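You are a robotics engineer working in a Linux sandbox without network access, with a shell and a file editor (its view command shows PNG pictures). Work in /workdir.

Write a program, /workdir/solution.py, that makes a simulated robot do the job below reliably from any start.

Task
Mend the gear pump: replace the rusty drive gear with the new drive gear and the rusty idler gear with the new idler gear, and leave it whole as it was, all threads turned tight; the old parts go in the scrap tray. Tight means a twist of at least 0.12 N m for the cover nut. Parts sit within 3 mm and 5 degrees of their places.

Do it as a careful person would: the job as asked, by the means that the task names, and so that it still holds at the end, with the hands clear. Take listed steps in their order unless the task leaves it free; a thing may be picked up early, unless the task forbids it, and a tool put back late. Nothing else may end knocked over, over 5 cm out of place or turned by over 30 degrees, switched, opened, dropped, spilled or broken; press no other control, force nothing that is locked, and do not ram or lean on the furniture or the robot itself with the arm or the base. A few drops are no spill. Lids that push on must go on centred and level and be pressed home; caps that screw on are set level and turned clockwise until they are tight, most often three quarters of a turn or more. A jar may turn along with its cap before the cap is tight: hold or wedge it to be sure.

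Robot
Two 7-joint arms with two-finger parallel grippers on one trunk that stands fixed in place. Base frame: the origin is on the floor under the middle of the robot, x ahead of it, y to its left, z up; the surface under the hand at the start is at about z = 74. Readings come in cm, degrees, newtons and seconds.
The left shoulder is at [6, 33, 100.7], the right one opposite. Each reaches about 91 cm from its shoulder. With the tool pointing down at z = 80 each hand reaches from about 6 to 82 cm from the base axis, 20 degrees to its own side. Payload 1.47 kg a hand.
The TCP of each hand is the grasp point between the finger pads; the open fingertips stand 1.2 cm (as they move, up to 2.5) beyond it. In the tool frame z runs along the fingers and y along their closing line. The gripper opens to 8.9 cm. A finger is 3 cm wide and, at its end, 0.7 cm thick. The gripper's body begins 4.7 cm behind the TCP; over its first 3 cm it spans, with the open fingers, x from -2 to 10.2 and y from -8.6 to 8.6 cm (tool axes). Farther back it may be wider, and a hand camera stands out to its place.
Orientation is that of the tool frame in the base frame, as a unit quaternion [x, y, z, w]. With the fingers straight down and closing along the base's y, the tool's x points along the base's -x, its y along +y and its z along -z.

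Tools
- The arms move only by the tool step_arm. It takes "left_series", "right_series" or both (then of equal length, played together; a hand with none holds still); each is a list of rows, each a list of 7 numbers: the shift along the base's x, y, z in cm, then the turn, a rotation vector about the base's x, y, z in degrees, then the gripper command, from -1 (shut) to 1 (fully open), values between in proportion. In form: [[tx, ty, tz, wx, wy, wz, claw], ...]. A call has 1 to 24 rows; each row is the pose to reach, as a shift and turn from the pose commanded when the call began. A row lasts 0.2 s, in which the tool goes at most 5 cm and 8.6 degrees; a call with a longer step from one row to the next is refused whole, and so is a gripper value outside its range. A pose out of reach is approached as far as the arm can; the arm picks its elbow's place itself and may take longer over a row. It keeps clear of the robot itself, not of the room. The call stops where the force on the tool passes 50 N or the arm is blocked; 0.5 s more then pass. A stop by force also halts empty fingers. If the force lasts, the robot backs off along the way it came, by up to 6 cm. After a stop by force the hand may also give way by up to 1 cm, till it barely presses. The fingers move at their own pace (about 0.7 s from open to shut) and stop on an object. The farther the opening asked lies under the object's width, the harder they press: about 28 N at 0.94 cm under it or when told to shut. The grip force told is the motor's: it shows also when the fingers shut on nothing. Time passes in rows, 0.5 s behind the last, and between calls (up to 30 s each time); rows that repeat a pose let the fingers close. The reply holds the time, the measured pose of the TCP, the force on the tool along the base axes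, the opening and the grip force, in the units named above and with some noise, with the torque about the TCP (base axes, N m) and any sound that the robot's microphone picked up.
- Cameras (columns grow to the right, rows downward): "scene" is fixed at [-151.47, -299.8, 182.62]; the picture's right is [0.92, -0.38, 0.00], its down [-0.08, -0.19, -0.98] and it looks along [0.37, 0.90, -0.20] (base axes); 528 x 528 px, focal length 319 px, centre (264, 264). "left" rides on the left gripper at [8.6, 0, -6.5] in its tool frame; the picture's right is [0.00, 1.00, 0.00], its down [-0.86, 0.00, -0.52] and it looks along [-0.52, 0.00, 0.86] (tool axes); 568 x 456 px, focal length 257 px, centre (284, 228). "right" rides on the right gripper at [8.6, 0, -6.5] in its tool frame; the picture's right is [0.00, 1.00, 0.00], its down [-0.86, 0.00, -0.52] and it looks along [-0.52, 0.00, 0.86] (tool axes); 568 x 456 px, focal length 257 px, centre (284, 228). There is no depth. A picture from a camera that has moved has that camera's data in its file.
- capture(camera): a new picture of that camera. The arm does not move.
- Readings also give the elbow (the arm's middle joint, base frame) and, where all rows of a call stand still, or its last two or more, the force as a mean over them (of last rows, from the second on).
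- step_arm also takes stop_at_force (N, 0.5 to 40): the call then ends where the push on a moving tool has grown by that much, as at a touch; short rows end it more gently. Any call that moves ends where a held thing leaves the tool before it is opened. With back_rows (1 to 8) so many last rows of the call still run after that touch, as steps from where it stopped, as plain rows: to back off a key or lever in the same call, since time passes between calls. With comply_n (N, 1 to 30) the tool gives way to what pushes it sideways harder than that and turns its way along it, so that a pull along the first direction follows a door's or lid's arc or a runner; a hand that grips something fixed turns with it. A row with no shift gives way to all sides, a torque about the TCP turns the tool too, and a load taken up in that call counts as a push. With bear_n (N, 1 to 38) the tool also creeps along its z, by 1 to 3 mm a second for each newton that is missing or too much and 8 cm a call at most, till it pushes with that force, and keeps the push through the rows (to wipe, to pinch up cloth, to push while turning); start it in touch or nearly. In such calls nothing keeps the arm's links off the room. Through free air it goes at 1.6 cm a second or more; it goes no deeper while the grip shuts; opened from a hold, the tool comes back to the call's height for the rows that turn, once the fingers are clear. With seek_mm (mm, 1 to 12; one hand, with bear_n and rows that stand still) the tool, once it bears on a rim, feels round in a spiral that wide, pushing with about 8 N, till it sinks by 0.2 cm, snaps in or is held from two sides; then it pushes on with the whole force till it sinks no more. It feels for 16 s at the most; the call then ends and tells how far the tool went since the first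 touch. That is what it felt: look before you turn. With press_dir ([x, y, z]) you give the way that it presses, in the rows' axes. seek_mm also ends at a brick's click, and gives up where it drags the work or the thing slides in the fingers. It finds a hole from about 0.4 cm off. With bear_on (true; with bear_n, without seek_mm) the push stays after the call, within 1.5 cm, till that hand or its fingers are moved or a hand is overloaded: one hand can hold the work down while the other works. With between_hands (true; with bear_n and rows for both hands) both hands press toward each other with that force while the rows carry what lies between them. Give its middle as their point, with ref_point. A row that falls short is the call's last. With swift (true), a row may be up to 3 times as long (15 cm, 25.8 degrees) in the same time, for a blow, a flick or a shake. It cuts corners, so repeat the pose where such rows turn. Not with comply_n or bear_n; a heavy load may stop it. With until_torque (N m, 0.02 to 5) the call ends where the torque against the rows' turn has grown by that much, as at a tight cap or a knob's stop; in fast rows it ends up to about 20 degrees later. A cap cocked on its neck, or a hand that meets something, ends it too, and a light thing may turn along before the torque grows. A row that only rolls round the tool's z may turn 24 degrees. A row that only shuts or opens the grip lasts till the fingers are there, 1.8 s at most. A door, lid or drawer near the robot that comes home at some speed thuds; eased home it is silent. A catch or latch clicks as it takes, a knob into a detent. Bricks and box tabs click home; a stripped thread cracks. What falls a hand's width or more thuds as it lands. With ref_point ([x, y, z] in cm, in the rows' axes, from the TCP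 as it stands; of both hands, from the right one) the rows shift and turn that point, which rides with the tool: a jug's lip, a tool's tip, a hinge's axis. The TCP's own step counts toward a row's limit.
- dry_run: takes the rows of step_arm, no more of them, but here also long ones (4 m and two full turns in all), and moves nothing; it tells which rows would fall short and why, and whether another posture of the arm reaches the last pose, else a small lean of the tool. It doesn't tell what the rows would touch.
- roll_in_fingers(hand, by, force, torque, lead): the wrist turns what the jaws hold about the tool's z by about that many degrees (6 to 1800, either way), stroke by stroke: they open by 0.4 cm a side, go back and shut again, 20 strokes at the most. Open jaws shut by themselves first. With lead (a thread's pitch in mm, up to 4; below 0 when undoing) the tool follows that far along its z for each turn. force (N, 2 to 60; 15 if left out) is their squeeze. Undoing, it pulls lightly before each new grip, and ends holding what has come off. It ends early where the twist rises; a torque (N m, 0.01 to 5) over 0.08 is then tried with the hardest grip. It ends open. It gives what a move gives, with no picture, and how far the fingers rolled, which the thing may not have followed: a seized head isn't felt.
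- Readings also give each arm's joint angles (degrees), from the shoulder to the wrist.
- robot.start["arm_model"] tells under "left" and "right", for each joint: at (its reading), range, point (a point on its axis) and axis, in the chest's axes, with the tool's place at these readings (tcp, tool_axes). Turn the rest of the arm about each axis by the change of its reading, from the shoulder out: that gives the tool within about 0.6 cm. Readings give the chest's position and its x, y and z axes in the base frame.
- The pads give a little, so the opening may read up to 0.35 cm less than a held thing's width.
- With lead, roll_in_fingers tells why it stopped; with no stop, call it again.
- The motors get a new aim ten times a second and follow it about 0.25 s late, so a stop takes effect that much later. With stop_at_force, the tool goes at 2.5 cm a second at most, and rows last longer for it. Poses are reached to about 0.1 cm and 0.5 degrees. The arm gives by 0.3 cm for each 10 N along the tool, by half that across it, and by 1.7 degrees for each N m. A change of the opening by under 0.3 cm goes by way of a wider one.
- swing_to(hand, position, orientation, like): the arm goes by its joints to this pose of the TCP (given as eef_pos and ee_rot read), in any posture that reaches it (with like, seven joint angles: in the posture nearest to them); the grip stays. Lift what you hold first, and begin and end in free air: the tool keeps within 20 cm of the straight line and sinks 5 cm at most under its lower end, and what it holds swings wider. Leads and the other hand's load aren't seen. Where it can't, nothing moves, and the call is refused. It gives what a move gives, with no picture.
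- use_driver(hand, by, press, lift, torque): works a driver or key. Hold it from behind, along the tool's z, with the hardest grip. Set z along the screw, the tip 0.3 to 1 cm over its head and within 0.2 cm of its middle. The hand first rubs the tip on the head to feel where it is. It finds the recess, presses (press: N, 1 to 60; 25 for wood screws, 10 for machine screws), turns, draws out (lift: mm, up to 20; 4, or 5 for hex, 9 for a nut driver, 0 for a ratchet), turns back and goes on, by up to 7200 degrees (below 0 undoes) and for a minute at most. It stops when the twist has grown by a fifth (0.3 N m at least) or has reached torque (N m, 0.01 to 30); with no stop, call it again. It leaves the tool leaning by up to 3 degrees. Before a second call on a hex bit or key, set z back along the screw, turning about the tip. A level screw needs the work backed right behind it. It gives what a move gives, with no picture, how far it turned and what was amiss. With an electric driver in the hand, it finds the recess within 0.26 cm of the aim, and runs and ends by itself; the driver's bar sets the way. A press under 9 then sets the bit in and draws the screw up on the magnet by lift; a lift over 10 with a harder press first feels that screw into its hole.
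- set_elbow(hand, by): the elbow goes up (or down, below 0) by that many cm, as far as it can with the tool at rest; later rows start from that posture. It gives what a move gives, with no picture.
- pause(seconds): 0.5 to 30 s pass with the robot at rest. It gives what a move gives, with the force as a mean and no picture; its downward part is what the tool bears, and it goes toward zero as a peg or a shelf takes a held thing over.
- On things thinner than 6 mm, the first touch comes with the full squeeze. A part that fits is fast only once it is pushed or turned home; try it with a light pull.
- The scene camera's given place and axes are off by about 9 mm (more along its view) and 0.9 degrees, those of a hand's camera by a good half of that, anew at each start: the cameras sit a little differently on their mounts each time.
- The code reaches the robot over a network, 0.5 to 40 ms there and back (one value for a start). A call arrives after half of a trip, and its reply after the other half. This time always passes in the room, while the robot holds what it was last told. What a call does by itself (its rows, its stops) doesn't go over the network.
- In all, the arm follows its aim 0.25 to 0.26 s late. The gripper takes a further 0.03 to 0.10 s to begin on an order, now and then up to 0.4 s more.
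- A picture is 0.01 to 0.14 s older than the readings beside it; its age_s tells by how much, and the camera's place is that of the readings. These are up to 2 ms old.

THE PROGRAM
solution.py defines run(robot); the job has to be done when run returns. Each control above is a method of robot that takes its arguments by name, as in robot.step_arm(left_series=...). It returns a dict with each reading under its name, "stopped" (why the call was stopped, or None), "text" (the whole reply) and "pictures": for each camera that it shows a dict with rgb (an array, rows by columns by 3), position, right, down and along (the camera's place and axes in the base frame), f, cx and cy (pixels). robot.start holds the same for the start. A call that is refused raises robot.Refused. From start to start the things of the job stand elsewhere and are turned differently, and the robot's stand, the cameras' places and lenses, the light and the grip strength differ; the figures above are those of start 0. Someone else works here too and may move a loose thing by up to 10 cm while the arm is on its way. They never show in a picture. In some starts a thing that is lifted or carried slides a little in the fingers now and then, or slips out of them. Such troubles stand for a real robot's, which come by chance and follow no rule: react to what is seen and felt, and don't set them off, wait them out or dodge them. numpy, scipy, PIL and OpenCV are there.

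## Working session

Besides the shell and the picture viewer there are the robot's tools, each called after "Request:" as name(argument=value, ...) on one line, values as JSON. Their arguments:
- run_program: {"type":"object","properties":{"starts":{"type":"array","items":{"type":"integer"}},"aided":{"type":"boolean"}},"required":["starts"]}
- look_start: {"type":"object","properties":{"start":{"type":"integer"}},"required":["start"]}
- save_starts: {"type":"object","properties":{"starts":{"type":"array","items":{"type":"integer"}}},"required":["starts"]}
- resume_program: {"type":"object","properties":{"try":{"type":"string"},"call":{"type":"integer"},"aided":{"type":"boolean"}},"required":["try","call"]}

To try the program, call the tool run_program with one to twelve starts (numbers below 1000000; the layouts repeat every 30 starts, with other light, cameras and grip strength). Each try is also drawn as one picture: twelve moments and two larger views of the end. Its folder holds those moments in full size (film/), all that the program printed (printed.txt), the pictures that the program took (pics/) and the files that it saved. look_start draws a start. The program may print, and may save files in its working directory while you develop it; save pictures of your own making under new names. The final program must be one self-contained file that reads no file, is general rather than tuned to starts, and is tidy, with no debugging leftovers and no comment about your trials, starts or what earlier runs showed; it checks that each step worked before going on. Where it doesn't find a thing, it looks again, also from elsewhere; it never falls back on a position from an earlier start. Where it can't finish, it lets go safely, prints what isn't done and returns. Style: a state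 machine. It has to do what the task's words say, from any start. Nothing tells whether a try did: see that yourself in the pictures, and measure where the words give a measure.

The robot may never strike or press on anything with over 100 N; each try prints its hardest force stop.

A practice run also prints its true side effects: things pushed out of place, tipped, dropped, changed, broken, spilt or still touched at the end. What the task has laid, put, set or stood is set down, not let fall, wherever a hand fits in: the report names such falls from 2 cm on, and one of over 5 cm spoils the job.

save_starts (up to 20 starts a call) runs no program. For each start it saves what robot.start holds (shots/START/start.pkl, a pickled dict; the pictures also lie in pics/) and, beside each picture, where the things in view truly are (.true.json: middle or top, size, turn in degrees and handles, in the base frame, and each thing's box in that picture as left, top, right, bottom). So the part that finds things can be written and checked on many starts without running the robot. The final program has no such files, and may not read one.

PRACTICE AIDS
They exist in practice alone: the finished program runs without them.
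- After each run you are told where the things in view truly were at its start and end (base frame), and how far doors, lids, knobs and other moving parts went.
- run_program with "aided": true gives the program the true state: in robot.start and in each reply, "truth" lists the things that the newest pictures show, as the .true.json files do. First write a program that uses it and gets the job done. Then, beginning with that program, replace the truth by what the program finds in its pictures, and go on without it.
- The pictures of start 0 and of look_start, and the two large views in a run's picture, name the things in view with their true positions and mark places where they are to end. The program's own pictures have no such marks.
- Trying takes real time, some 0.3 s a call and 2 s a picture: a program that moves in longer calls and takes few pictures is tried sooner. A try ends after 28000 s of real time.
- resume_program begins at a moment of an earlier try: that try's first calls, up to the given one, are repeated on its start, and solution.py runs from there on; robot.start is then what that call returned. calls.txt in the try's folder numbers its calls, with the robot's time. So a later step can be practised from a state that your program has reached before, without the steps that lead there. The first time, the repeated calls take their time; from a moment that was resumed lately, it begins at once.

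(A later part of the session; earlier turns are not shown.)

```bash
cd /workdir/dev; cat p0_head.py p1_models.py
```

```text
"""Mend the gear pump: swap both rusty gears for the new ones and close it up again.

Lengths are in cm, angles in degrees, forces in newtons. A pose is a 4 x 4 matrix.
"""
from collections import namedtuple
from copy import copy
from functools import cached_property, lru_cache
from itertools import product

import cv2
import numpy as np
from scipy import ndimage
from scipy.optimize import least_squares
from scipy.spatial.transform import Rotation

# ------------------------------------------------------------------ geometry

X, Y, Z = np.eye(3)


def unit(v):
    v = np.asarray(v, float)
    return v / np.maximum(np.linalg.norm(v, axis=-1, keepdims=True), 1e-9)


def rot(vector):
    return Rotation.from_rotvec(vector, degrees=True).as_matrix()


def rotvec(matrix):
    return Rotation.from_matrix(matrix[:3, :3]).as_rotvec(degrees=True)


def pose(place=(0, 0, 0), turn=np.eye(3)):
    out = np.eye(4)
    out[:3, :3], out[:3, 3] = turn, place
    return out


def inv(p):
    return pose(-p[:3, :3].T @ p[:3, 3], p[:3, :3].T)


def apply(p, points):
    return np.asarray(points, float) @ p[:3, :3].T + p[:3, 3]


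def shifted(p, by):
    return pose(p[:3, 3] + by, p[:3, :3])


def nudged(p, step):
    """Shift and turn a pose about its own origin, along the axes of its parent frame."""
    return pose(p[:3, 3] + step[:3], rot(step[3:6]) @ p[:3, :3])


def spun(p, angle):
    """Turn a pose about its own z axis."""
    return p @ pose(turn=rot(Z * angle))


def heading(v):
    return float(np.degrees(np.arctan2(v[1], v[0])))


def compass(angle):
    return np.array([np.cos(np.radians(angle)), np.sin(np.radians(angle)), 0.0])


def angle_between(a, b):
    return float(np.degrees(np.arccos(np.clip(unit(a) @ unit(b), -1, 1))))


def wrap(angle, period=360.0):
    return (angle + period / 2) % period - period / 2


def flat_distance(a, b):
    return float(np.hypot(a[0] - b[0], a[1] - b[1]))


def swing(a, b):
    """The smallest rotation that takes direction a to direction b."""
    return rot(unit(np.cross(a, b)) * angle_between(a, b))


# -------------------------------------------------------------- part models

def circle(radius, x=0.0, y=0.0, corners=36):
    a = np.linspace(0, 2 * np.pi, corners, endpoint=False)
    return np.c_[x + radius * np.cos(a), y + radius * np.sin(a)]


def rectangle(x0, x1, y0, y1):
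    return np.array([[x0, y0], [x1, y0], [x1, y1], [x0, y1]], float)


def hull(*outlines):
    return cv2.convexHull(np.vstack(outlines).astype(np.float32))[:, 0].astype(float)


def outward(outline):
    side = np.roll(outline, -1, 0) - outline
    return unit(np.c_[side[:, 1], -side[:, 0]])


def resample(outline, spacing):
    """Evenly spaced points along a closed outline, with its direction at each."""
    loop = np.vstack([outline, outline[:1]])
    run = np.r_[0, np.cumsum(np.linalg.norm(np.diff(loop, axis=0), axis=1))]
    count = max(8, round(run[-1] / spacing))
    at = (np.arange(count) + 0.5) * run[-1] / count

    def along(s):
        return np.c_[np.interp(s % run[-1], run, loop[:, 0]), np.interp(s % run[-1], run, loop[:, 1])]

    chord = along(at + 0.07) - along(at - 0.07)
    straight = np.linalg.norm(chord, axis=1) > 0.125
    return along(at)[straight], unit(chord)[straight]


class Prism:
    """An outline with holes, drawn out along z. Height zero makes it a painted mark."""
    CELL = 0.02

    def __init__(self, outline, z0, z1, holes=(), spacing=0.25, creased=False, rims=(0, 1)):
        self.outline, self.z0, self.z1, self.creased, self.spacing = outline, z0, z1, creased, spacing
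        self.normals = outward(outline)
        self.envelope = cv2.approxPolyDP(hull(outline).astype(np.float32), 0.04, True)[:, 0].astype(float)
        self.facets = outward(self.envelope)
        rims = [(resample(o, spacing), z) for o in (outline, *holes) for z in {(z0, z1)[k] for k in rims}]
        self.points = np.vstack([np.c_[p, np.full(len(p), z)] for (p, _), z in rims])
        self.tangents = np.vstack([np.c_[t, np.zeros(len(t))] for (_, t), _ in rims])
        self.corner = outline.min(0) - 0.1
        size = np.ceil((outline.max(0) + 0.1 - self.corner) / self.CELL).astype(int)
        filled = np.zeros(size[::-1], np.uint8)
        for shape, value in [(outline, 1)] + [(h, 0) for h in holes]:
            cv2.fillPoly(filled, [np.round((shape - self.corner) / self.CELL).astype(np.int32)], value)
        self.solid = cv2.erode(filled, np.ones((5, 5), np.uint8)) > 0

    @property
    def corners(self):
        return np.array([(x, y, z) for x, y in self.envelope for z in (self.z0, self.z1)])

    def distance(self, points):
        """About how far points lie outside the prism's envelope."""
        aside = (points[:, :2] @ self.facets.T - (self.facets * self.envelope).sum(1)).max(1)
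        above = np.maximum(self.z0 - points[:, 2], points[:, 2] - self.z1)
        return np.hypot(aside.clip(0), above.clip(0)) + np.maximum(aside, above).clip(None, 0)

    def edges(self, eye):
        facing = np.einsum("ij,ij->i", self.normals, eye[:2] - self.outline) > 0
        upright = self.outline if self.creased else self.outline[facing != np.roll(facing, 1)]
        levels = np.arange(self.z0 + 0.15, self.z1 - 0.1, max(self.spacing, 0.25))
        sides = np.c_[np.repeat(upright, len(levels), 0), np.tile(levels, len(upright))]
        return np.vstack([self.points, sides]), np.vstack([self.tangents, np.tile(Z, (len(sides), 1))])

    def hides(self, points, eye):
        hidden = np.zeros(len(points), bool)
        if self.z1 - self.z0 < 0.08:
            return hidden
        ray = eye - points
        ray[np.abs(ray) < 1e-6] = 1e-6
        low = np.r_[self.corner, self.z0 + 0.03]
        high = np.r_[self.outline.max(0), self.z1 - 0.03]
        a, b = (low - points) / ray, (high - points) / ray
        enter = np.minimum(a, b).max(1).clip(0, None)
        leave = np.maximum(a, b).min(1).clip(None, 1)
        k = np.flatnonzero(enter < leave)
        steps = enter[k, None] + (leave - enter)[k, None] * np.linspace(0.0, 1.0, 24)
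        cells = ((points[k, None, :2] + steps[..., None] * ray[k, None, :2] - self.corner) / self.CELL + 0.5)
        cells = cells.astype(int).clip(0, np.array(self.solid.shape[::-1]) - 1)
        hidden[k] = self.solid[cells[..., 1], cells[..., 0]].any(1)
        return hidden


class Model:
    """A rigid part made of prisms. Screens hide edges but show none of their own.

    With elbow_room, edges of different prisms that look closer than so many pixels are left out.
    The hands keep clear of its solids, by an extra margin where its pose is only roughly known.
    """

    def __init__(self, prisms, screens=(), elbow_room=0.0, solids=(), margin=0.0):
        self.prisms, self.screens, self.elbow_room, self.margin = list(prisms), list(screens), elbow_room, margin
        self.solids = list(solids) or [p for p in self.prisms + self.screens if p.z1 > p.z0]
        self.corners = np.vstack([p.corners for p in self.solids])

    def gap(self, points, limit):
        """How near the points come to the part, if that is less than the limit."""
        reach = limit + self.margin
        near = points[((points > self.corners.min(0) - reach) & (points < self.corners.max(0) + reach)).all(1)]
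        return min([reach] + [p.distance(near).min() for p in self.solids if len(near)]) - self.margin

    def hides(self, points, eye):
        return np.any([p.hides(points, eye) for p in self.prisms + self.screens], axis=0)

    def edges(self, eye, focal):
        parts = [p.edges(eye) for p in self.prisms]
        points, tangents = map(np.vstack, zip(*parts))
        seen = ~self.hides(points, eye)
        if self.elbow_room:
            owner = np.concatenate([np.full(len(p), k) for k, (p, _) in enumerate(parts)])[seen]
            rays, runs = unit(points[seen] - eye), tangents[seen]
            gaps = focal * (rays[:, None] - rays[None])
            aside = np.abs(np.einsum("ijk,ik->ij", gaps, unit(np.cross(rays, runs))))
            near = (aside < self.elbow_room) & (np.linalg.norm(gaps, axis=2) < 2 * self.elbow_room)
            seen[seen] = ~(near & (owner[:, None] != owner[None])).any(1)
        return points[seen], tangents[seen]


STUD_Y, BORE_Y = 5.8, 1.8
DECK_Z, STUD_Z = 6.5, 10.3
PLATE_H, COVER_H, NUT_H = 0.8, 1.6, 1.5
LID_Z = DECK_Z + PLATE_H + COVER_H
NUT_FLATS, PITCH = 1.7, 0.15
SHAFT_R, TEETH_R, TEETH_H, JOURNAL = 0.7, 2.05, 2.0, 2.9
FLANGE_W = 5.6
TRAY_H, TRAY_FLOOR = 3.45, 0.4


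def flange(grown=0.0):
    """The outline that the pump's body, wear plate and cover share."""
    return hull(*(circle(r + grown, 0, s * y, 72)
                  for r, y in ((FLANGE_W / 2, BORE_Y), (1.3, STUD_Y)) for s in (1, -1)))


FLANGE = flange()
HEXAGON = circle(NUT_FLATS / np.sqrt(3), corners=6)
STUD_HOLES = [circle(0.63, 0, s * STUD_Y) for s in (1, -1)]
TOOTH = [(1.42, 0.19), (1.62, 0.21), (1.80, 0.19), (1.94, 0.14), (TEETH_R, 0.08)]
TEETH = np.array([(rot(Z * 30 * k) @ [np.sqrt(r * r - w * w), w, 0])[:2] for k in range(12)
                  for r, w in [(r, -w) for r, w in TOOTH] + TOOTH[::-1]])


def gear_model(foot, top, ends=True):
    """The origin is the middle of the teeth; z runs to the end that is up in the pump."""
    shafts = [Prism(circle(SHAFT_R), z0, z1, spacing=0.2, rims=rims)
              for z0, z1, rims in ((0.1 - foot, -TEETH_H / 2, [1]), (TEETH_H / 2, top - 0.1, [0]))]
    tips = [Prism(circle(SHAFT_R - 0.05), z, z, spacing=0.2) for z in (0.05 - foot, top - 0.05) if ends]
    return Model([Prism(TEETH, -TEETH_H / 2, TEETH_H / 2, spacing=0.2), *shafts, *tips])


def pump_model():
    """The closed pump. The origin is on the bench, and y runs from the idler to the drive gear."""
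    marks = [circle(0.48, x, y) for x in (-4.1, 4.1) for y in (-7.59, 7.59)]
    marks += [circle(0.76, -4.01, 2.07), rectangle(-4.73, -3.48, 3.13, 6.6)]
    return Model([Prism(rectangle(-4.92, 4.92, -8.46, 8.46), 0, 0, spacing=0.5),
                  Prism(rectangle(-5, 5, -8.49, 8.49), 0.92, 0.92, spacing=0.7),
                  *(Prism(m, 1.02, 1.02, spacing=0.3) for m in marks),
                  Prism(FLANGE, 1.0, 1.0, spacing=0.5),
                  Prism(flange(-0.04), LID_Z - 0.09, LID_Z - 0.09, spacing=0.4),
                  Prism(circle(1.02, 0, BORE_Y), LID_Z + 0.5, LID_Z + 0.5)],
                 [Prism(rectangle(-4.92, 4.92, -8.46, 8.46), 0, 0.92), Prism(flange(-0.03), 1.0, LID_Z - 0.1),
                  Prism(rectangle(-4.2, 4.2, -1.1, 1.1), 4.3, 6.45),
                  Prism(circle(0.8, 0, BORE_Y), LID_Z, LID_Z + 2.3),
                  *(Prism(circle(1.1, 0, s * STUD_Y), LID_Z, LID_Z + NUT_H) for s in (1, -1))], elbow_room=3.0)


def body_model():
    """The pump without its loose parts."""
    pockets = [circle(2.2, 0, s * BORE_Y) for s in (1, -1)]
    return Model([Prism(FLANGE, DECK_Z - TEETH_H, DECK_Z, pockets)],
                 [Prism(FLANGE, 1.0, DECK_Z - TEETH_H), Prism(rectangle(-5, 5, -8.5, 8.5), 0, 1.0),
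                  Prism(rectangle(-4.2, 4.2, -1.1, 1.1), 4.3, 6.45),
                  *(Prism(circle(0.5, 0, s * STUD_Y), DECK_Z, STUD_Z) for s in (1, -1))])


def leaflet_model():
    """The leaflet's board, with x running up from the middle of its lower edge."""
    panels = [rectangle(x0, x1, y, y + 10.1) for x0, x1 in ((0.85, 14.0), (14.0, 27.3))
              for y in (-20.2, -10.1, 0.0, 10.1)]
    marks = panels[::2] + [rectangle(4.0, 9.3, -19.8, -10.7), rectangle(0.1, 29.7, -21, 21)]
    return Model([Prism(m, 0, 0, spacing=0.8) for m in marks],
                 solids=[Prism(marks[-1], -5, 0), Prism(rectangle(2.5, 20, -21, 21), -17.5, -5)], margin=0.8)


def tray_model():
    rim = hull(*(circle(1.0, x, y) for x in (-5.45, 5.45) for y in (-7.9, 7.9)))
    walls = [rectangle(x, x + 0.4, -9, 9) for x in (-6.5, 6.1)] + [rectangle(-6.5, 6.5, y, y + 0.4) for y in (-9, 8.6)]
    return Model([Prism(rim, TRAY_H, TRAY_H, spacing=0.5), Prism(rim, 0, 0, spacing=1.0)],
                 [Prism(w, 0, TRAY_H - 0.05) for w in walls] + [Prism(rim, 0, TRAY_FLOOR)], margin=0.1)


GEAR_TOP = {"drive": 5.6, "idler": 2.9}
GEAR_FOOT = TEETH_H / 2 + JOURNAL
MODELS = {
    "pump": pump_model(),
    "body": body_model(),
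    "drive": gear_model(GEAR_FOOT, GEAR_TOP["drive"]),
    "idler": gear_model(GEAR_FOOT, GEAR_TOP["idler"]),
    "gear": gear_model(GEAR_TOP["idler"], GEAR_TOP["idler"], ends=False),
    "tray": tray_model(),
    "rack": Model([Prism(rectangle(-2.8, 2.8, -11.35, 11.35), 0, 3.5,
                         [circle(0.8, 0, y) for y in (-8.25, -2.75, 2.75, 8.25)], spacing=0.6, creased=True)],
                  [Prism(rectangle(-1.2, 1.2, -13.7, 13.7), 0, 0.5)], margin=0.1),
    "leaflet": leaflet_model(),
    "nut": Model([Prism(0.976 * HEXAGON, 0.035, NUT_H - 0.035, [circle(0.53)], spacing=0.15, creased=True)],
                 solids=[Prism(HEXAGON, 0, NUT_H)]),
    "plate": Model([Prism(FLANGE, 0, PLATE_H, STUD_HOLES + [circle(0.83, 0, s * BORE_Y) for s in (1, -1)])]),
    "cover": Model([Prism(FLANGE, 0, COVER_H, STUD_HOLES),
                    Prism(circle(1.05, 0, BORE_Y), COVER_H + 0.5, COVER_H + 0.5, spacing=0.15),
                    Prism(circle(1.03, 0, -BORE_Y), COVER_H + 0.1, COVER_H + 0.1)]),
}
```

```bash
cd /workdir/dev; cat p6_job.py | head -420
```

```text
# -------------------------------------------------------- the state machine

TIGHT = 0.12
FIRST_TOUCH = {"drive": 2.9, "idler": 2.9, "plate": 4.6, "cover": 3.8, "nut": 1.4}
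THREAD_START = 0.95


class Repair:
    """Each state is a method that does one step, checks it and returns the next state."""
    SEEN = 0.35
    PATIENCE = 8

    def __init__(self, robot):
        self.robot, self.scene = robot, Scene()
        readings = dict(robot.start)
        self.hands = self.left, self.right = [Hand(robot, side, readings) for side in ("left", "right")]
        self.views = [View(readings["pictures"][hand.side], hand.mount, hand.opening) for hand in self.hands]
        self.jobs, self.skipped, self.setbacks = None, [], 0
        self.dice = np.random.default_rng(0)

    def run(self, state):
        while state:
            try:
                state = state()
            except Exception as trouble:
                print(f"In {state.__name__}: {trouble}")
                self.setbacks += 1
                state = self.recover if self.setbacks <= self.PATIENCE else self.finish

    @property
    def part(self):
        return self.jobs[0][0]

    @property
    def goal(self):
        return self.jobs[0][1]

    @property
    def holder(self):
        return next((hand for hand in self.hands if hand.part), None)

    def other(self, hand):
        return self.right if hand is self.left else self.left

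    # -- getting about

    def go(self, hand, goal, then=()):
        """Travel to a pose by the lowest clear way; returns whether there is one."""
        scene, shape = self.scene, hand.shape(FULL_OPENING)
        needed = scene.gaps(shape, [hand.aim, goal]).clip(None, 1.8) - 0.2
        near = flat_distance(hand.aim[:3, 3], goal[:3, 3]) < 3 and np.linalg.norm(rotvec(goal @ inv(hand.aim))) < 10
        routes = [[]] if near else []
        for extra, pull in ((0, 0), (0, 6), (4, 0), (2, 12), (9, 3), (7, 12), (16, 16)):
            tops = [lifted(p, scene.rise_to_cruise(shape, p)) for p in (hand.aim, goal)]
            overs = [shifted(p, Z * extra + pull * unit((hand.shoulder - p[:3, 3]) * (1, 1, 0))) for p in tops]
            routes.append([tops[0], *overs, tops[1]])
        for route in routes:
            stations = [hand.aim, *route, goal]
            stations = [b for a, b in zip(stations, stations[1:]) if not np.allclose(a, b)] or [goal]
            poses = hand.path(hand.aim, *stations)
            if (scene.gaps(shape, poses) >= needed).all() and hand.can_follow(poses + hand.path(goal, *then)):
                hand.asked = hand.asked if hand.part else FULL_OPENING
                hand.move(*stations)
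                hand.raise_elbow()
                return True
        return False

    def approach(self, options):
        """Take the cheapest of some (cost, hand, hover pose, final pose, note) that can be reached.

        After repeated setbacks the choice is shuffled. The hand ends at the hover pose; returns it and the note.
        """
        shuffle = 0.7 * max(0, self.setbacks - 1)
        options = sorted((o for o in options if np.isfinite(o[0])), key=lambda o: o[0] + shuffle * self.dice.random())
        for fresh in (False, True):
            for hand in dict.fromkeys(o[1] for o in options):
                self.park(self.other(hand))
                if fresh:
                    self.park(hand, afresh=True)
                for _, _, hover, final, note in [o for o in options if o[1] is hand][:8]:
                    if self.go(hand, hover, then=[final]):
                        return hand, note
        raise NoWay("no hand has a clear way there")

    def park(self, hand, afresh=False):
        """Take a hand out of the other's way, and sort out its posture if that has gone askew."""
        goal = hand.posed(np.array([42.0, 48.0 * hand.sign, self.scene.level + 31]), 0)
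        high = hand.aim[2, 3] > goal[2, 3]
        if not hand.parked and not (afresh and high) and not self.go(hand, goal):
            hand.move(lifted(hand.aim, max(0.0, goal[2, 3] - hand.aim[2, 3])))
            afresh = True
        if afresh or abs(hand.read("joint angles")[2]) > 45:
            hand.untangle(goal)
        hand.parked = True

    def withdraw(self, hand):
        """Go straight up, away from whatever the fingers have been at. A load that is stuck stays behind."""
        rise = min(7.0, self.scene.rise_to_cruise(hand.shape(hand.asked), hand.aim))
        top = lifted(hand.aim, rise)
        if rise > 0.1 and hand.part and hand.feel(top, 15, pace=0.5):
            hand.release("lost")
        if rise > 0.1 and not hand.part:
            hand.move(top)

    def nearest_hand(self, spot):
        return min(self.hands, key=lambda h: flat_distance(spot, h.shoulder) - 12 * (h is self.left) + 5 * h.parked)

    # -- looking

    def peer(self, hand, target, distance, count):
        """Pictures of a point from different sides."""
        views, shape = [], hand.shape(FULL_OPENING)
        tools = [backed(hand.posed(target, twist, leaning(target - hand.shoulder, lean)), distance + farther)
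                 for twist in range(-135, 136, 30) for lean in (0, 15, 30) for farther in (0, 6)]
        costs = [self.scene.crowding(shape, [tool]) + np.linalg.norm(tool[:3, 3] - target) / 2 for tool in tools]
        for _ in range(count):
            sides = [view.camera[:3, 3] - target for view in views]
            apart = [min([40] + [angle_between((t @ CAMERA)[:3, 3] - target, side) for side in sides]) for t in tools]
            self.approach([(cost + hand.strain(t) - a / 5, hand, t, t, None) for cost, t, a in zip(costs, tools, apart)])
            views.append(hand.look())
        return views

    def overview(self, hand, x, y, twist=-140):
        """A picture from high over a point of the bench; the usual twist looks away from the robot."""
        tools = [hand.posed(np.array([x - back, y, self.scene.level + 28]), twist * hand.sign) for back in (0, 5, 10)]
        self.approach([(20 * k, hand, tool, tool, None) for k, tool in enumerate(tools)])
        return hand.look()

    def sweep(self):
        """Pictures of the whole bench, from places that differ from one try to the next."""
        shift = 3.0 * (self.setbacks % 3)
        return [self.overview(hand, x + shift, y * hand.sign, twist)
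                for hand in self.hands for x, y, twist in ((42, 25, -140), (42, 0, -140), (46, 12, 0))]

    def confirm(self, part, place, score):
        if score < part.least_agreement:
            part.where = "lost"
            raise Trouble(f"the {part.name} is not where it was")
        part.pose = place

    def sight(self, hand, part):
        """Check in a new picture that a loose part is where it is thought to be, and note just how it lies."""
        views, others = [hand.look()], self.scene.things(without=part)
        starts = [part.pose] + search(part.model, views, part.spins(part.pose), 1.2, 0.1, 1.5, others)[:2]
        self.confirm(part, *best_fit(part.model, views, starts, LEVEL, others))

    def fit_on_seat(self, views, part, near):
        starts = [lifted(place, height) for height in (0, -0.4, 0.4) for place in part.spins(near)]
        return best_fit(part.model, views, starts, SEATED, self.scene.things(without=part))

    def sight_fitted(self, hand, part):
        """Check in a new picture that a part is in line with its seat; returns how high over it."""
        self.confirm(part, *self.fit_on_seat([hand.look()], part, part.pose))
        height = max(0.0, part.pose[2, 3] - part.seat[2, 3])
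        part.pose = pose(part.seat[:3, 3] + Z * height, rot(Z * heading(part.pose[:3, 0])))
        return height

    def load_has_slid(self, hand):
        """Check in a new picture whether the held part has slid down or tilted between the pads."""
        view, part = hand.look(), hand.part
        pinch, closing = pose(apply(part.pose, hand.grip.pinch)), view.tool[:3, 1]
        level = unit(np.cross(closing, Z))
        pitched = [view.tool @ pinch @ pose(turn=rot(Y * a)) @ inv(pinch) @ part.pose for a in range(-28, 29, 7)]
        rough = search(part.model, [view], pitched, 1.5, 0.12, 1.5, plane=(np.cross(closing, level), 0.1 * level))
        spin = 0.5 + 6 * np.abs(part.pose[:3, 2]) * part.is_gear
        starts = [part.pose] + [inv(view.tool) @ p for p in rough[:3]]
        place, score = best_fit(part.model, [view], starts, (0.1, 0.05, 0.1, spin[0], 3.0, spin[2]), held=True)
        ends = [Z * z for z in (part.model.corners[:, 2].min(), 0)] if part.is_gear else part.model.corners
        slid = score >= self.SEEN and np.linalg.norm(apply(place, ends) - apply(part.pose, ends), axis=1).max() > 0.33
        if slid:
            part.pose = place
        return slid

    def tray_has_moved(self, hand):
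        """Check in the hand's last picture where the tray stands; if that is in doubt, look with a free hand."""
        scene, model, old = self.scene, MODELS["tray"], self.scene.fixtures["tray"]
        tray, score = fit(model, [hand.view], old, LEVEL, (4, 3, 2, 2))
        elsewhere, rival = home_in(model, [hand.view], [spun(old, a) for a in range(-27, 28, 9)], 12)
        if score < self.SEEN or rival > score + 0.05 and flat_distance(elsewhere[:3, 3], tray[:3, 3]) > 0.7:
            views = self.peer(self.other(hand) if hand.part else hand, old[:3, 3], 22, 2)
            tray, score = find_fixture("tray", views, old[:3, 3], 16)
            if score < 0.25:
                raise Trouble("the scrap tray is not to be seen")
        return scene.move_tray(tray)

    def candidates(self, views, part, spot, radius):
        """The (kind, pose, agreement) of what looks most like the part on each surface near a spot."""
        scene, others = self.scene, self.scene.things()
        for height in scene.floors(spot, radius) if self.jobs else [0.0]:
            if part.is_gear:
                yield find_gear(views, spot + Z * height, radius, others)
            elif part.kind == "nut":
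                yield part.kind, *find_nut(views, spot + Z * height, radius, others)
            elif height == 0:
                yield part.kind, *find_flat(part.model, views, spot, radius + 8, others)
        if self.jobs and scene.over_pump(spot, radius):
            for height in (0, 0.7, 1.4) if part.kind == "nut" else (0,):
                yield part.kind, *self.fit_on_seat(views, part, lifted(part.seat, height))
            if part.kind != "nut":
                yield part.kind, *find_cocked(part.model, views, [spun(part.seat, a) for a in (-10, 0, 10)], others)

    def examine(self, spot, radius, wanted):
        """Look closely round a spot on the bench; returns whether one of the wanted parts is there."""
        scene, tray = self.scene, self.scene.fixtures["tray"]
        height = 7 if self.jobs and scene.over_pump(spot) else 4
        try:
            views = self.peer(self.nearest_hand(spot), spot + Z * height, 9 + radius, 3)
        except NoWay:
            return False
        self.views += views
        if self.jobs and flat_distance(spot, tray[:3, 3]) < 22:
            tray, score = home_in(MODELS["tray"], views, [spun(tray, a) for a in range(-27, 28, 9)], 12)
            if score > 0.42:
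                scene.move_tray(tray)
        for _ in range(3):
            part = self.identify(views, wanted[0], spot, radius)
            if part is None or part in wanted:
                return part is not None
            views = [view.apart_from([(part.model, part.pose)]) for view in views]
        return False

    def identify(self, views, sought, spot, radius):
        """Which of the parts that are like the sought one shows best near a spot, if any. Notes where it lies."""
        scene = self.scene
        for kind, place, score in sorted(self.candidates(views, sought, spot, radius), key=lambda c: -c[2]):
            least = 0.45 if scene.over_pump(place[:3, 3]) else sought.least_agreement
            if score < least - 0.03 * min(sought.missed, 2):
                continue
            for part in scene.placed():
                if (np.abs((place - part.pose)[:3, 3]) < (0.7, 0.7, 0.4)).all():
                    return part
            adrift = ("lost", "loose", "tray") if sought.is_gear and self.jobs else ("lost",)
            parts = [p for p in scene.parts
                     if p.kind == kind and p.where in adrift and (not self.jobs or colour_fits(views, p, place))]
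            if parts and (sought.is_flat or scene.could_rest(parts[0], place)):
                part = parts[0]
                if kind == "cover":
                    place = spun(place, 180 * (not seal_is_at_drive_end(views, place)))
                elif kind == "plate":
                    place = spun(place, 180 * (place[:3, 0] @ part.pose[:3, 0] < 0))
                part.pose = place
                part.where = scene.whereabouts(part)
                return part
        return None

    def clues(self, part):
        """Spots where a lost part may be, with radii; each is worked out only when those before have failed."""
        scene = self.scene
        last = np.r_[part.pose[:2, 3], scene.level]

        def suspects(views):
            if part.is_flat:
                spots = [spot_flat(part.model, views, last, 35, scene.things())[:3, 3]]
            else:
                spots = strangers(views, scene.things(), scene.level, scene.inland)[:6]
            return [(spot, 2.5) for spot in sorted(spots, key=lambda s: flat_distance(s, last)) if self.within_reach(spot)]

        yield last, 4.0
        yield from suspects(self.views[-3:])[:3]
        yield from sorted(((p[:3, 3], 8.0) for p in (scene.pump, scene.fixtures["tray"])),
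                          key=lambda clue: flat_distance(clue[0], last))
        yield from suspects(self.sweep())
        yield from ((apply(scene.fixtures["rack"], Y * y), 7.0) for y in (7, -7))

    def within_reach(self, spot):
        return min(flat_distance(spot, hand.shoulder) for hand in self.hands) < 78

    # -- states: finding things

    def find_pump(self):
        scene = self.scene
        found = [f for view in self.views for f in find_pump(view, scene.level)]
        for hand in self.hands:
            self.park(hand, afresh=True)
        if max([0] + [score for _, score in found]) < 0.62 or self.setbacks:
            self.views = self.sweep()
            found = [f for view in self.views for f in find_pump(view, scene.level)]
        if not found:
            raise Trouble("the pump is not to be seen")
        scene.set_pump(max(found, key=lambda f: f[1])[0])
        return self.calibrate

    def calibrate(self):
        """Work out how each camera sits, and where exactly the pump stands."""
        scene = self.scene
        for hand in (self.right, self.left):
            x, y, _ = middle = scene.pump[:3, 3]
            wide = self.overview(hand, x - 6, y + 16 * hand.sign)
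            views = self.peer(hand, middle + Z * 7, 12, 4) + [wide]
            pump, score = calibrate(views, scene.pump)
            if score < 0.5:
                raise Trouble(f"the {hand.side} camera's pictures don't agree with the pump")
            hand.mount.known = True
            scene.set_pump(pump)
            self.views = [wide] + self.views + views[:-1]
        return self.survey

    def survey(self):
        """Find the tray, the rack, the leaflet, the free bench and the new gears."""
        scene = self.scene
        if self.setbacks:
            self.views = self.sweep() + self.views[:4]
        scene.fixtures.clear()
        for name, offset in (("leaflet", 22 * X), ("tray", -5 * Y), ("rack", -5 * Y)):
            rest = [view.apart_from(scene.things()) for view in self.views[:6 if self.setbacks else 4]]
            scene.fixtures[name], score = find_fixture(name, rest, scene.pump[:3, 3] + offset, 36)
            if score < 0.4 - 0.05 * self.setbacks:
                raise Trouble(f"the {name} is not to be seen")
        scene.bare = bare_bench(self.views, scene.level)
        scene.inland = inland(scene.bare)
        spots = [s for s in strangers(self.views, scene.things(), scene.level, scene.inland) if self.within_reach(s)][:6]
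        for spot in sorted(spots[:2], key=lambda s: self.nearest_hand(s).parked) + spots[2:]:
            wanted = [gear for gear in scene.new if gear.where == "lost"]
            if wanted and all(flat_distance(spot, g.pose[:3, 3]) > 4 for g in scene.new if g not in wanted):
                self.examine(spot, 2.5, wanted)
        for gear in scene.new:
            gear.missed += gear.where == "lost"
        if any(gear.where == "lost" for gear in scene.new):
            raise Trouble("a new gear is not to be seen")
        for name in ("tray", "rack"):
            scene.fixtures[name], _ = fit(MODELS[name], self.views, scene.fixtures[name], LEVEL, (3, 2, 2))
        self.jobs = ([(part, "bench") for part in (*scene.nuts, scene.cover, scene.plate)]
                     + [(gear, "tray") for gear in scene.rusty]
                     + [(part, "pump") for part in (*scene.new, scene.plate, scene.cover, *scene.nuts)])
        self.setbacks = 0
        return self.choose

    def hunt(self):
        """Find a part that has been moved or dropped: first round its last place, then all over the bench."""
        part, self.views = self.part, []
        if any(self.examine(spot, radius, [part]) for spot, radius in self.clues(part)):
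            return self.choose
        part.missed += 1
        if self.goal == "tray" and part.missed > 1:
            self.skipped.append(self.jobs.pop(0))
            return self.choose
        raise Trouble(f"the {part.name} is not to be seen")

    # -- states: the work

    def choose(self):
        """Decide the next step from where the part in question is, and where it has to go."""
        while self.jobs and self.part.where == self.goal:
            self.jobs.pop(0)
            self.setbacks = 0
        if not self.jobs or self.setbacks > self.PATIENCE:
            return self.finish
        part, hand = self.part, self.holder
        if part.where == "lost":
            return self.hunt
        if part.kind == "nut" and part.where in ("pump", "stud"):
            return self.tighten if self.goal == "pump" else self.unscrew
        if not hand:
            return self.pick_up
        hand.deliveries += 1
        if self.goal == "tray" and hand.deliveries <= 3:
            return self.scrap
        if self.goal == "pump" and hand.deliveries <= 2 and hand.grip.mounts and hand.serves(part.seat):
            return self.mount
        return self.set_aside

    def reach_for(self, part, hands, bias):
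        """Bring the best hand over a part; returns the hand and its grip."""
        options = []
        for hand in hands:
            for grip in grips(part.kind):
                tool = part.pose @ grip.tool
                hover = lifted(tool, 5.5)
                cost = hand.strain(tool, hover) if tool[2, 2] < -0.4 else np.inf
                if np.isfinite(cost):
                    cost += self.scene.crowding(hand_points(grip.clear), [tool, lifted(tool, 2.5), hover])
                    options.append((cost + grip.cost + bias(hand, grip, tool), hand, hover, tool, grip))
        return self.approach(options)

    def close_in(self, hand, tool, opening):
        """Go down to a grip from over it, ready to stop at a touch."""
        hand.asked = opening
        hand.move(lifted(tool, 4.5))
        if hand.feel(tool, 6, pace=0.45) and hand.tool[2, 3] > tool[2, 3] + 0.35:
            raise Trouble("the fingers met something on their way down")

    def tip_up(self, hand):
        """Raise a lying gear with its foot kept down, so that its weight doesn't turn it in the fingers."""
        gear = hand.part
        lying = hand.aim @ gear.pose
        angle, axis = angle_between(lying[:3, 2], Z) - 25, unit(np.cross(lying[:3, 2], Z))
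        spot = np.r_[lying[:2, 3], apply(lying, gear.model.corners)[:, 2].min() + 0.1]
        tools = [resting(gear.model, rot(axis * angle * f) @ lying[:3, :3], spot) @ inv(gear.pose) for f in shares(angle / 5)]
        if angle > 10 and self.scene.gaps(hand_points(hand.grip.width), tools).min() > 0 and hand.can_follow(tools):
            hand.send(tools, stop_at_force=8)

    def pick_up(self):
        scene, part = self.scene, self.part

        def detour(hand, grip, tool):
            regrip = self.goal == "pump" and not (grip.mounts and hand.serves(part.seat))
            return np.inf if part.fumbled(tool) else 7 * regrip + 2.5 * (hand is self.right)

        for _ in range(3):
            planned = part.pose
            try:
                hand, grip = self.reach_for(part, self.hands, detour)
            except NoWay:
                if part.where == "pump":
                    raise
                return self.drag
            if part.where != "pump":
                self.sight(hand, part)
            if np.linalg.norm((part.pose - planned)[:3, 3]) < 0.5:
                break
        lift = 5.0 if scene.over_pump(part.pose[:3, 3]) else 1.0
        try:
            self.close_in(hand, part.pose @ grip.tool, grip.clear)
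            hand.take(part, grip, part.pose)
        except Trouble:
            if part.where != "pump":
                part.fumbles.append(part.pose @ grip.tool)
                part.where = "lost"
            raise
```

```bash
cd /workdir/dev; sed -n 421,660p p6_job.py
```

```text
        if part.is_gear and grip.mounts:
            self.tip_up(hand)
        if hand.feel(lifted(hand.aim, lift), 15, pace=0.5):
            raise Trouble(f"the {part.name} does not lift")
        return self.choose

    def drag(self):
        """Draw a part that no grip can get at into the open, under the shut fingertips."""
        scene, part, shape = self.scene, self.part, hand_points(0.0)
        corners = apply(part.pose, part.model.corners)
        top = np.r_[part.middle[:2], max(c[2] for c in corners if flat_distance(c, part.middle) < 3.6)]
        part.where, part.fumbles, options = "lost", [], []
        for (cost, way), hand, twist, lean in product(scene.drags(part), self.hands, range(-135, 136, 30), (0, 20)):
            tool = backed(hand.posed(top + Z * 0.4, twist, leaning(-way, lean)), fingertip(0.0))
            tools = [tool, shifted(tool, way), lifted(tool, 6.5)]
            options.append((cost + hand.strain(*tools) + scene.crowding(shape, tools), hand, tools[2], tool, (tool, way)))
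        hand, (tool, way) = self.approach(options)
        hand.set_fingers(0.0)
        if hand.feel(lifted(tool, 1.0), 5, pace=0.5) or hand.feel(lifted(tool, -1.5), 3, pace=0.25):
            hand.slide(way, 7)
            part.pose = shifted(part.pose, (hand.tool - tool)[:3, 3] * (1, 1, 0))
        self.withdraw(hand)
        raise Trouble(f"the {part.name} was out of the fingers' reach, and has been dragged")

    def carry_over(self, hand, places):
        """Bring the held part over the best of the (cost, pose) that places() offers; returns that pose."""
        scene = self.scene
        for _ in range(3):
            shape, body, options = hand.shape(None), hand_points(hand.grip.clear), []
            for cost, place in places():
                tool = place @ inv(hand.part.pose)
                hover = lifted(tool, scene.rise_to_cruise(shape, tool))
                cost += hand.strain(tool, hover)
                if np.isfinite(cost):
                    cost += scene.crowding(body, [lifted(tool, h) for h in (0.1, 3, 6)] + [hover])
                    options.append((cost, hand, hover, tool, place))
            _, place = self.approach(options)
            if not self.load_has_slid(hand):
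                break
        return place

    def put_down(self, hand, place, where):
        """Lower the held part from right over a place until it rests there, and let go."""
        part = hand.part
        tool = place @ inv(part.pose)
        touched = hand.feel(lifted(tool, 1.5), 5, pace=0.5) or hand.feel(lifted(tool, -2.5), 3, pace=0.25)
        off = abs(hand.tool[2, 3] - tool[2, 3])
        if not touched or off > 0.8 + 1.4 * (hand.deliveries - 1):
            self.scene.bare[np.linalg.norm(bench_grid(place[2, 3]) - place[:3, 3], axis=2) < 5] = 0
            raise Trouble(f"the {part.name} did not come to rest where it should")
        hand.release(where if off < 0.8 else "lost")
        part.pose = lifted(part.pose, place[2, 3] - part.pose[2, 3])
        self.withdraw(hand)

    def set_aside(self):
        """Set the held part down on bare bench within the left hand's reach, as upright as the grip allows."""
        scene, hand, part = self.scene, self.holder, self.part
        tilts = {0: 0.0, 90: 6.0} if part.is_gear else {0: 0.0, 26: 3.0} if part.kind == "nut" else {0: 0.0}

        def next_grip(place):
            tools = sorted((place @ g.tool for g in grips(part.kind) if g.mounts), key=lambda tool: tool[2, 2])[:2]
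            return min(9, *(self.left.strain(t) + scene.crowding(hand_points(2.9), [t]) for t in tools))

        def places():
            for tilt, penalty in tilts.items():
                for turn in part.turns(tilt):
                    for cost, place in scene.free_places(part, turn, (hand.shoulder, self.left.shoulder)):
                        yield cost + penalty + (next_grip(place) if tilt == 90 else 0), place

        place = self.carry_over(hand, places)
        self.put_down(hand, place, "lost" if place[2, 2] < 0.99 else "bench" if self.goal == "bench" else "loose")
        if self.goal != "bench":
            self.setbacks += 1
        return self.choose

    def scrap(self):
        """Lay the held gear down in the tray."""
        scene, hand, gear = self.scene, self.holder, self.part

        def places():
            return [(cost + max(0, 66 - tilt) / 8, place) for tilt in (48, 58, 66, 90)
                    for turn in gear.turns(tilt) for cost, place in scene.tray_places(gear, turn)]

        place = self.carry_over(hand, places)
        if self.tray_has_moved(hand) or hand.parked:
            place = self.carry_over(hand, places)
        self.put_down(hand, place, "tray")
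        hand.look()
        if self.tray_has_moved(hand):
            gear.where = "lost"
        return self.choose

    def lower_home(self, hand, tool):
        """Lower the held part until the tool is at this pose, feeling for the way in; returns whether it got there."""
        part = hand.part
        home = THREAD_START + 0.25 if part.kind == "nut" else 0.4
        if hand.feel(lifted(tool, FIRST_TOUCH[part.kind] + 0.8), 5, pace=0.5):
            return False
        for _ in range(5):
            height = hand.tool[2, 3] - tool[2, 3]
            if height > home and not hand.feel(lifted(hand.aim, home - 1.2 - height), 4):
                return False
            if hand.tool[2, 3] - tool[2, 3] > home:
                hand.seek(6 if part.is_flat else 8)
            elif part.kind != "nut" or hand.feel(lifted(hand.aim, 0.9), 4, pace=0.15):
                return True
        return False

    def mount(self):
        """Fit the held part into or onto the pump."""
        scene, hand, part = self.scene, self.holder, self.part
        seat = self.carry_over(hand, lambda: [(0.0, seat) for seat in scene.seats(part)])
        if not self.lower_home(hand, seat @ inv(part.pose)):
            raise Trouble(f"the {part.name} does not go home")
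        if part.kind == "nut":
            hand.release("stud")
            part.pose = pose(seat[:3, 3] + Z * THREAD_START, rot(Z * heading(part.pose[:3, 0])))
            return self.choose
        hand.release("pump")
        part.pose = seat
        self.withdraw(hand)
        if self.sight_fitted(hand, part) > 0.35:
            part.where = "lost"
            raise Trouble(f"the {part.name} is not down on its seat")
        part.pose[2, 3] = seat[2, 3]
        return self.choose

    def grip_nut(self, way):
        """Shut the left hand's fingers on a nut on its stud, for turning it up (1) or down (-1)."""
        nut = self.part
        for hand in self.hands:
            self.withdraw(hand)

        def wound_back(hand, _, tool):
            return way * hand.twist_and_lean(tool)[0] / 20 if tool[2, 2] < -0.99 else np.inf

        hand, grip = self.reach_for(nut, [self.left], wound_back)
        self.sight_fitted(hand, nut)
        self.close_in(hand, nut.pose @ grip.tool, grip.clear)
        self.regrip(hand, nut, grip, hand.twist_and_lean(hand.aim)[0])
        return hand, grip

    def stroke(self, hand, nut, to_twist, pace=ROW_ROLL, pull=0.0, **options):
        """Turn the gripped nut along its thread until the wrist has this twist; returns whether that was stopped."""
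        start, angle = hand.aim, to_twist - hand.twist_and_lean(hand.aim)[0]
        rise = max(PITCH * angle / 360, nut.seat[2, 3] - nut.pose[2, 3])
        poses = [lifted(spun(start, -angle * f), rise * f) for f in shares(abs(angle) / pace)]
        poses += [lifted(poses[-1], pull)] * (3 if pull else 0)
        stopped = any(hand.send(poses[k:k + 24], **options) for k in range(0, len(poses), 24))
        turned = hand.twist_and_lean(hand.aim)[0] - to_twist + angle
        nut.pose = lifted(spun(nut.pose, turned), rise * turned / angle)
        return stopped

    def regrip(self, hand, nut, grip, twist):
        """Open, roll by whole faces of the nut to about this twist, and shut again."""
        rise = nut.pose[2, 3] + grip.tool[2, 3] - hand.aim[2, 3]
        angle = 60 * round((twist - hand.twist_and_lean(hand.aim)[0]) / 60)
        poses = [lifted(spun(hand.aim, -angle * f), rise * f) for f in (0, *shares(abs(angle) / ROW_ROLL))]
        hand.send(poses + poses[-1:], [grip.clear] * len(poses) + [0.0])
        if abs(hand.opening - grip.width) > 0.35:
            nut.where = "lost"
            raise Trouble("the fingers missed the nut")

    def unscrew(self):
        nut = self.part
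        hand, grip = self.grip_nut(1)
        nut.where = "stud"
        for _ in range(14):
            if self.stroke(hand, nut, TWIST_LIMIT, pull=0.25):
                raise Trouble("the nut does not turn")
            if hand.force[2] > -1.5:
                top = hand.aim
                if not hand.feel(lifted(top, 1.2), 5):
                    hand.take(nut, grip, hand.tool @ inv(grip.tool))
                    return self.choose
                hand.move(top)
            self.regrip(hand, nut, grip, -TWIST_LIMIT)
        raise Trouble("the nut does not come off")

    def tighten(self):
        """Run the nut down until it bites, then draw it up in small steps to twice the twist that is asked."""
        nut = self.part
        hand, grip = self.grip_nut(-1)
        for _ in range(14):
            slow = nut.pose[2, 3] - nut.seat[2, 3] < 0.2
            if self.stroke(hand, nut, -TWIST_LIMIT, 8 if slow else ROW_ROLL, until_torque=0.15):
                break
            self.regrip(hand, nut, grip, TWIST_LIMIT)
        else:
            raise Trouble("the nut does not get tight")
        twists = [0.0]
        while np.mean(twists[-2:]) < 2 * TIGHT and len(twists) < 14:
            hand.send([spun(hand.aim, 2.5)])
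            nut.pose = spun(nut.pose, -2.5)
            twists.append(hand.read("wrist_torque")[2])
        hand.set_fingers(grip.clear)
        self.withdraw(hand)
        if self.sight_fitted(hand, nut) > 0.25 or np.mean(twists[-2:]) < 2 * TIGHT:
            raise Trouble("the nut is not tight on the cover")
        nut.where = "pump"
        return self.choose

    # -- states: trouble and the end

    def recover(self):
        """Get the hands clear, then go on from what is known."""
        for hand in self.hands:
            if not hand.parked:
                if not hand.part and hand.asked < 1:
                    hand.set_fingers(3.2)
                self.withdraw(hand)
        if self.jobs is not None:
            return self.choose
        return self.survey if self.left.mount.known else self.find_pump

    def finish(self):
        """Leave nothing in the hands, take them clear of the work and tell how things stand."""
        undone = self.skipped + (self.jobs or [])
        steps = [self.recover, lambda: self.holder and self.set_aside(), lambda: self.park(self.left),
                 lambda: self.park(self.right)]
        for step in steps:
            try:
                step()
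            except Exception as trouble:
                print(f"In finish: {trouble}")
        if self.jobs is None:
            print("Not done: the things of the job were not all found, so the pump is as it was.")
        elif undone:
            print("Not done: " + "; ".join(f"{part.name} to the {goal}" for part, goal in undone) + ".")
        else:
            print("The pump is mended.")


def run(robot):
    repair = Repair(robot)
    repair.run(repair.find_pump)
```

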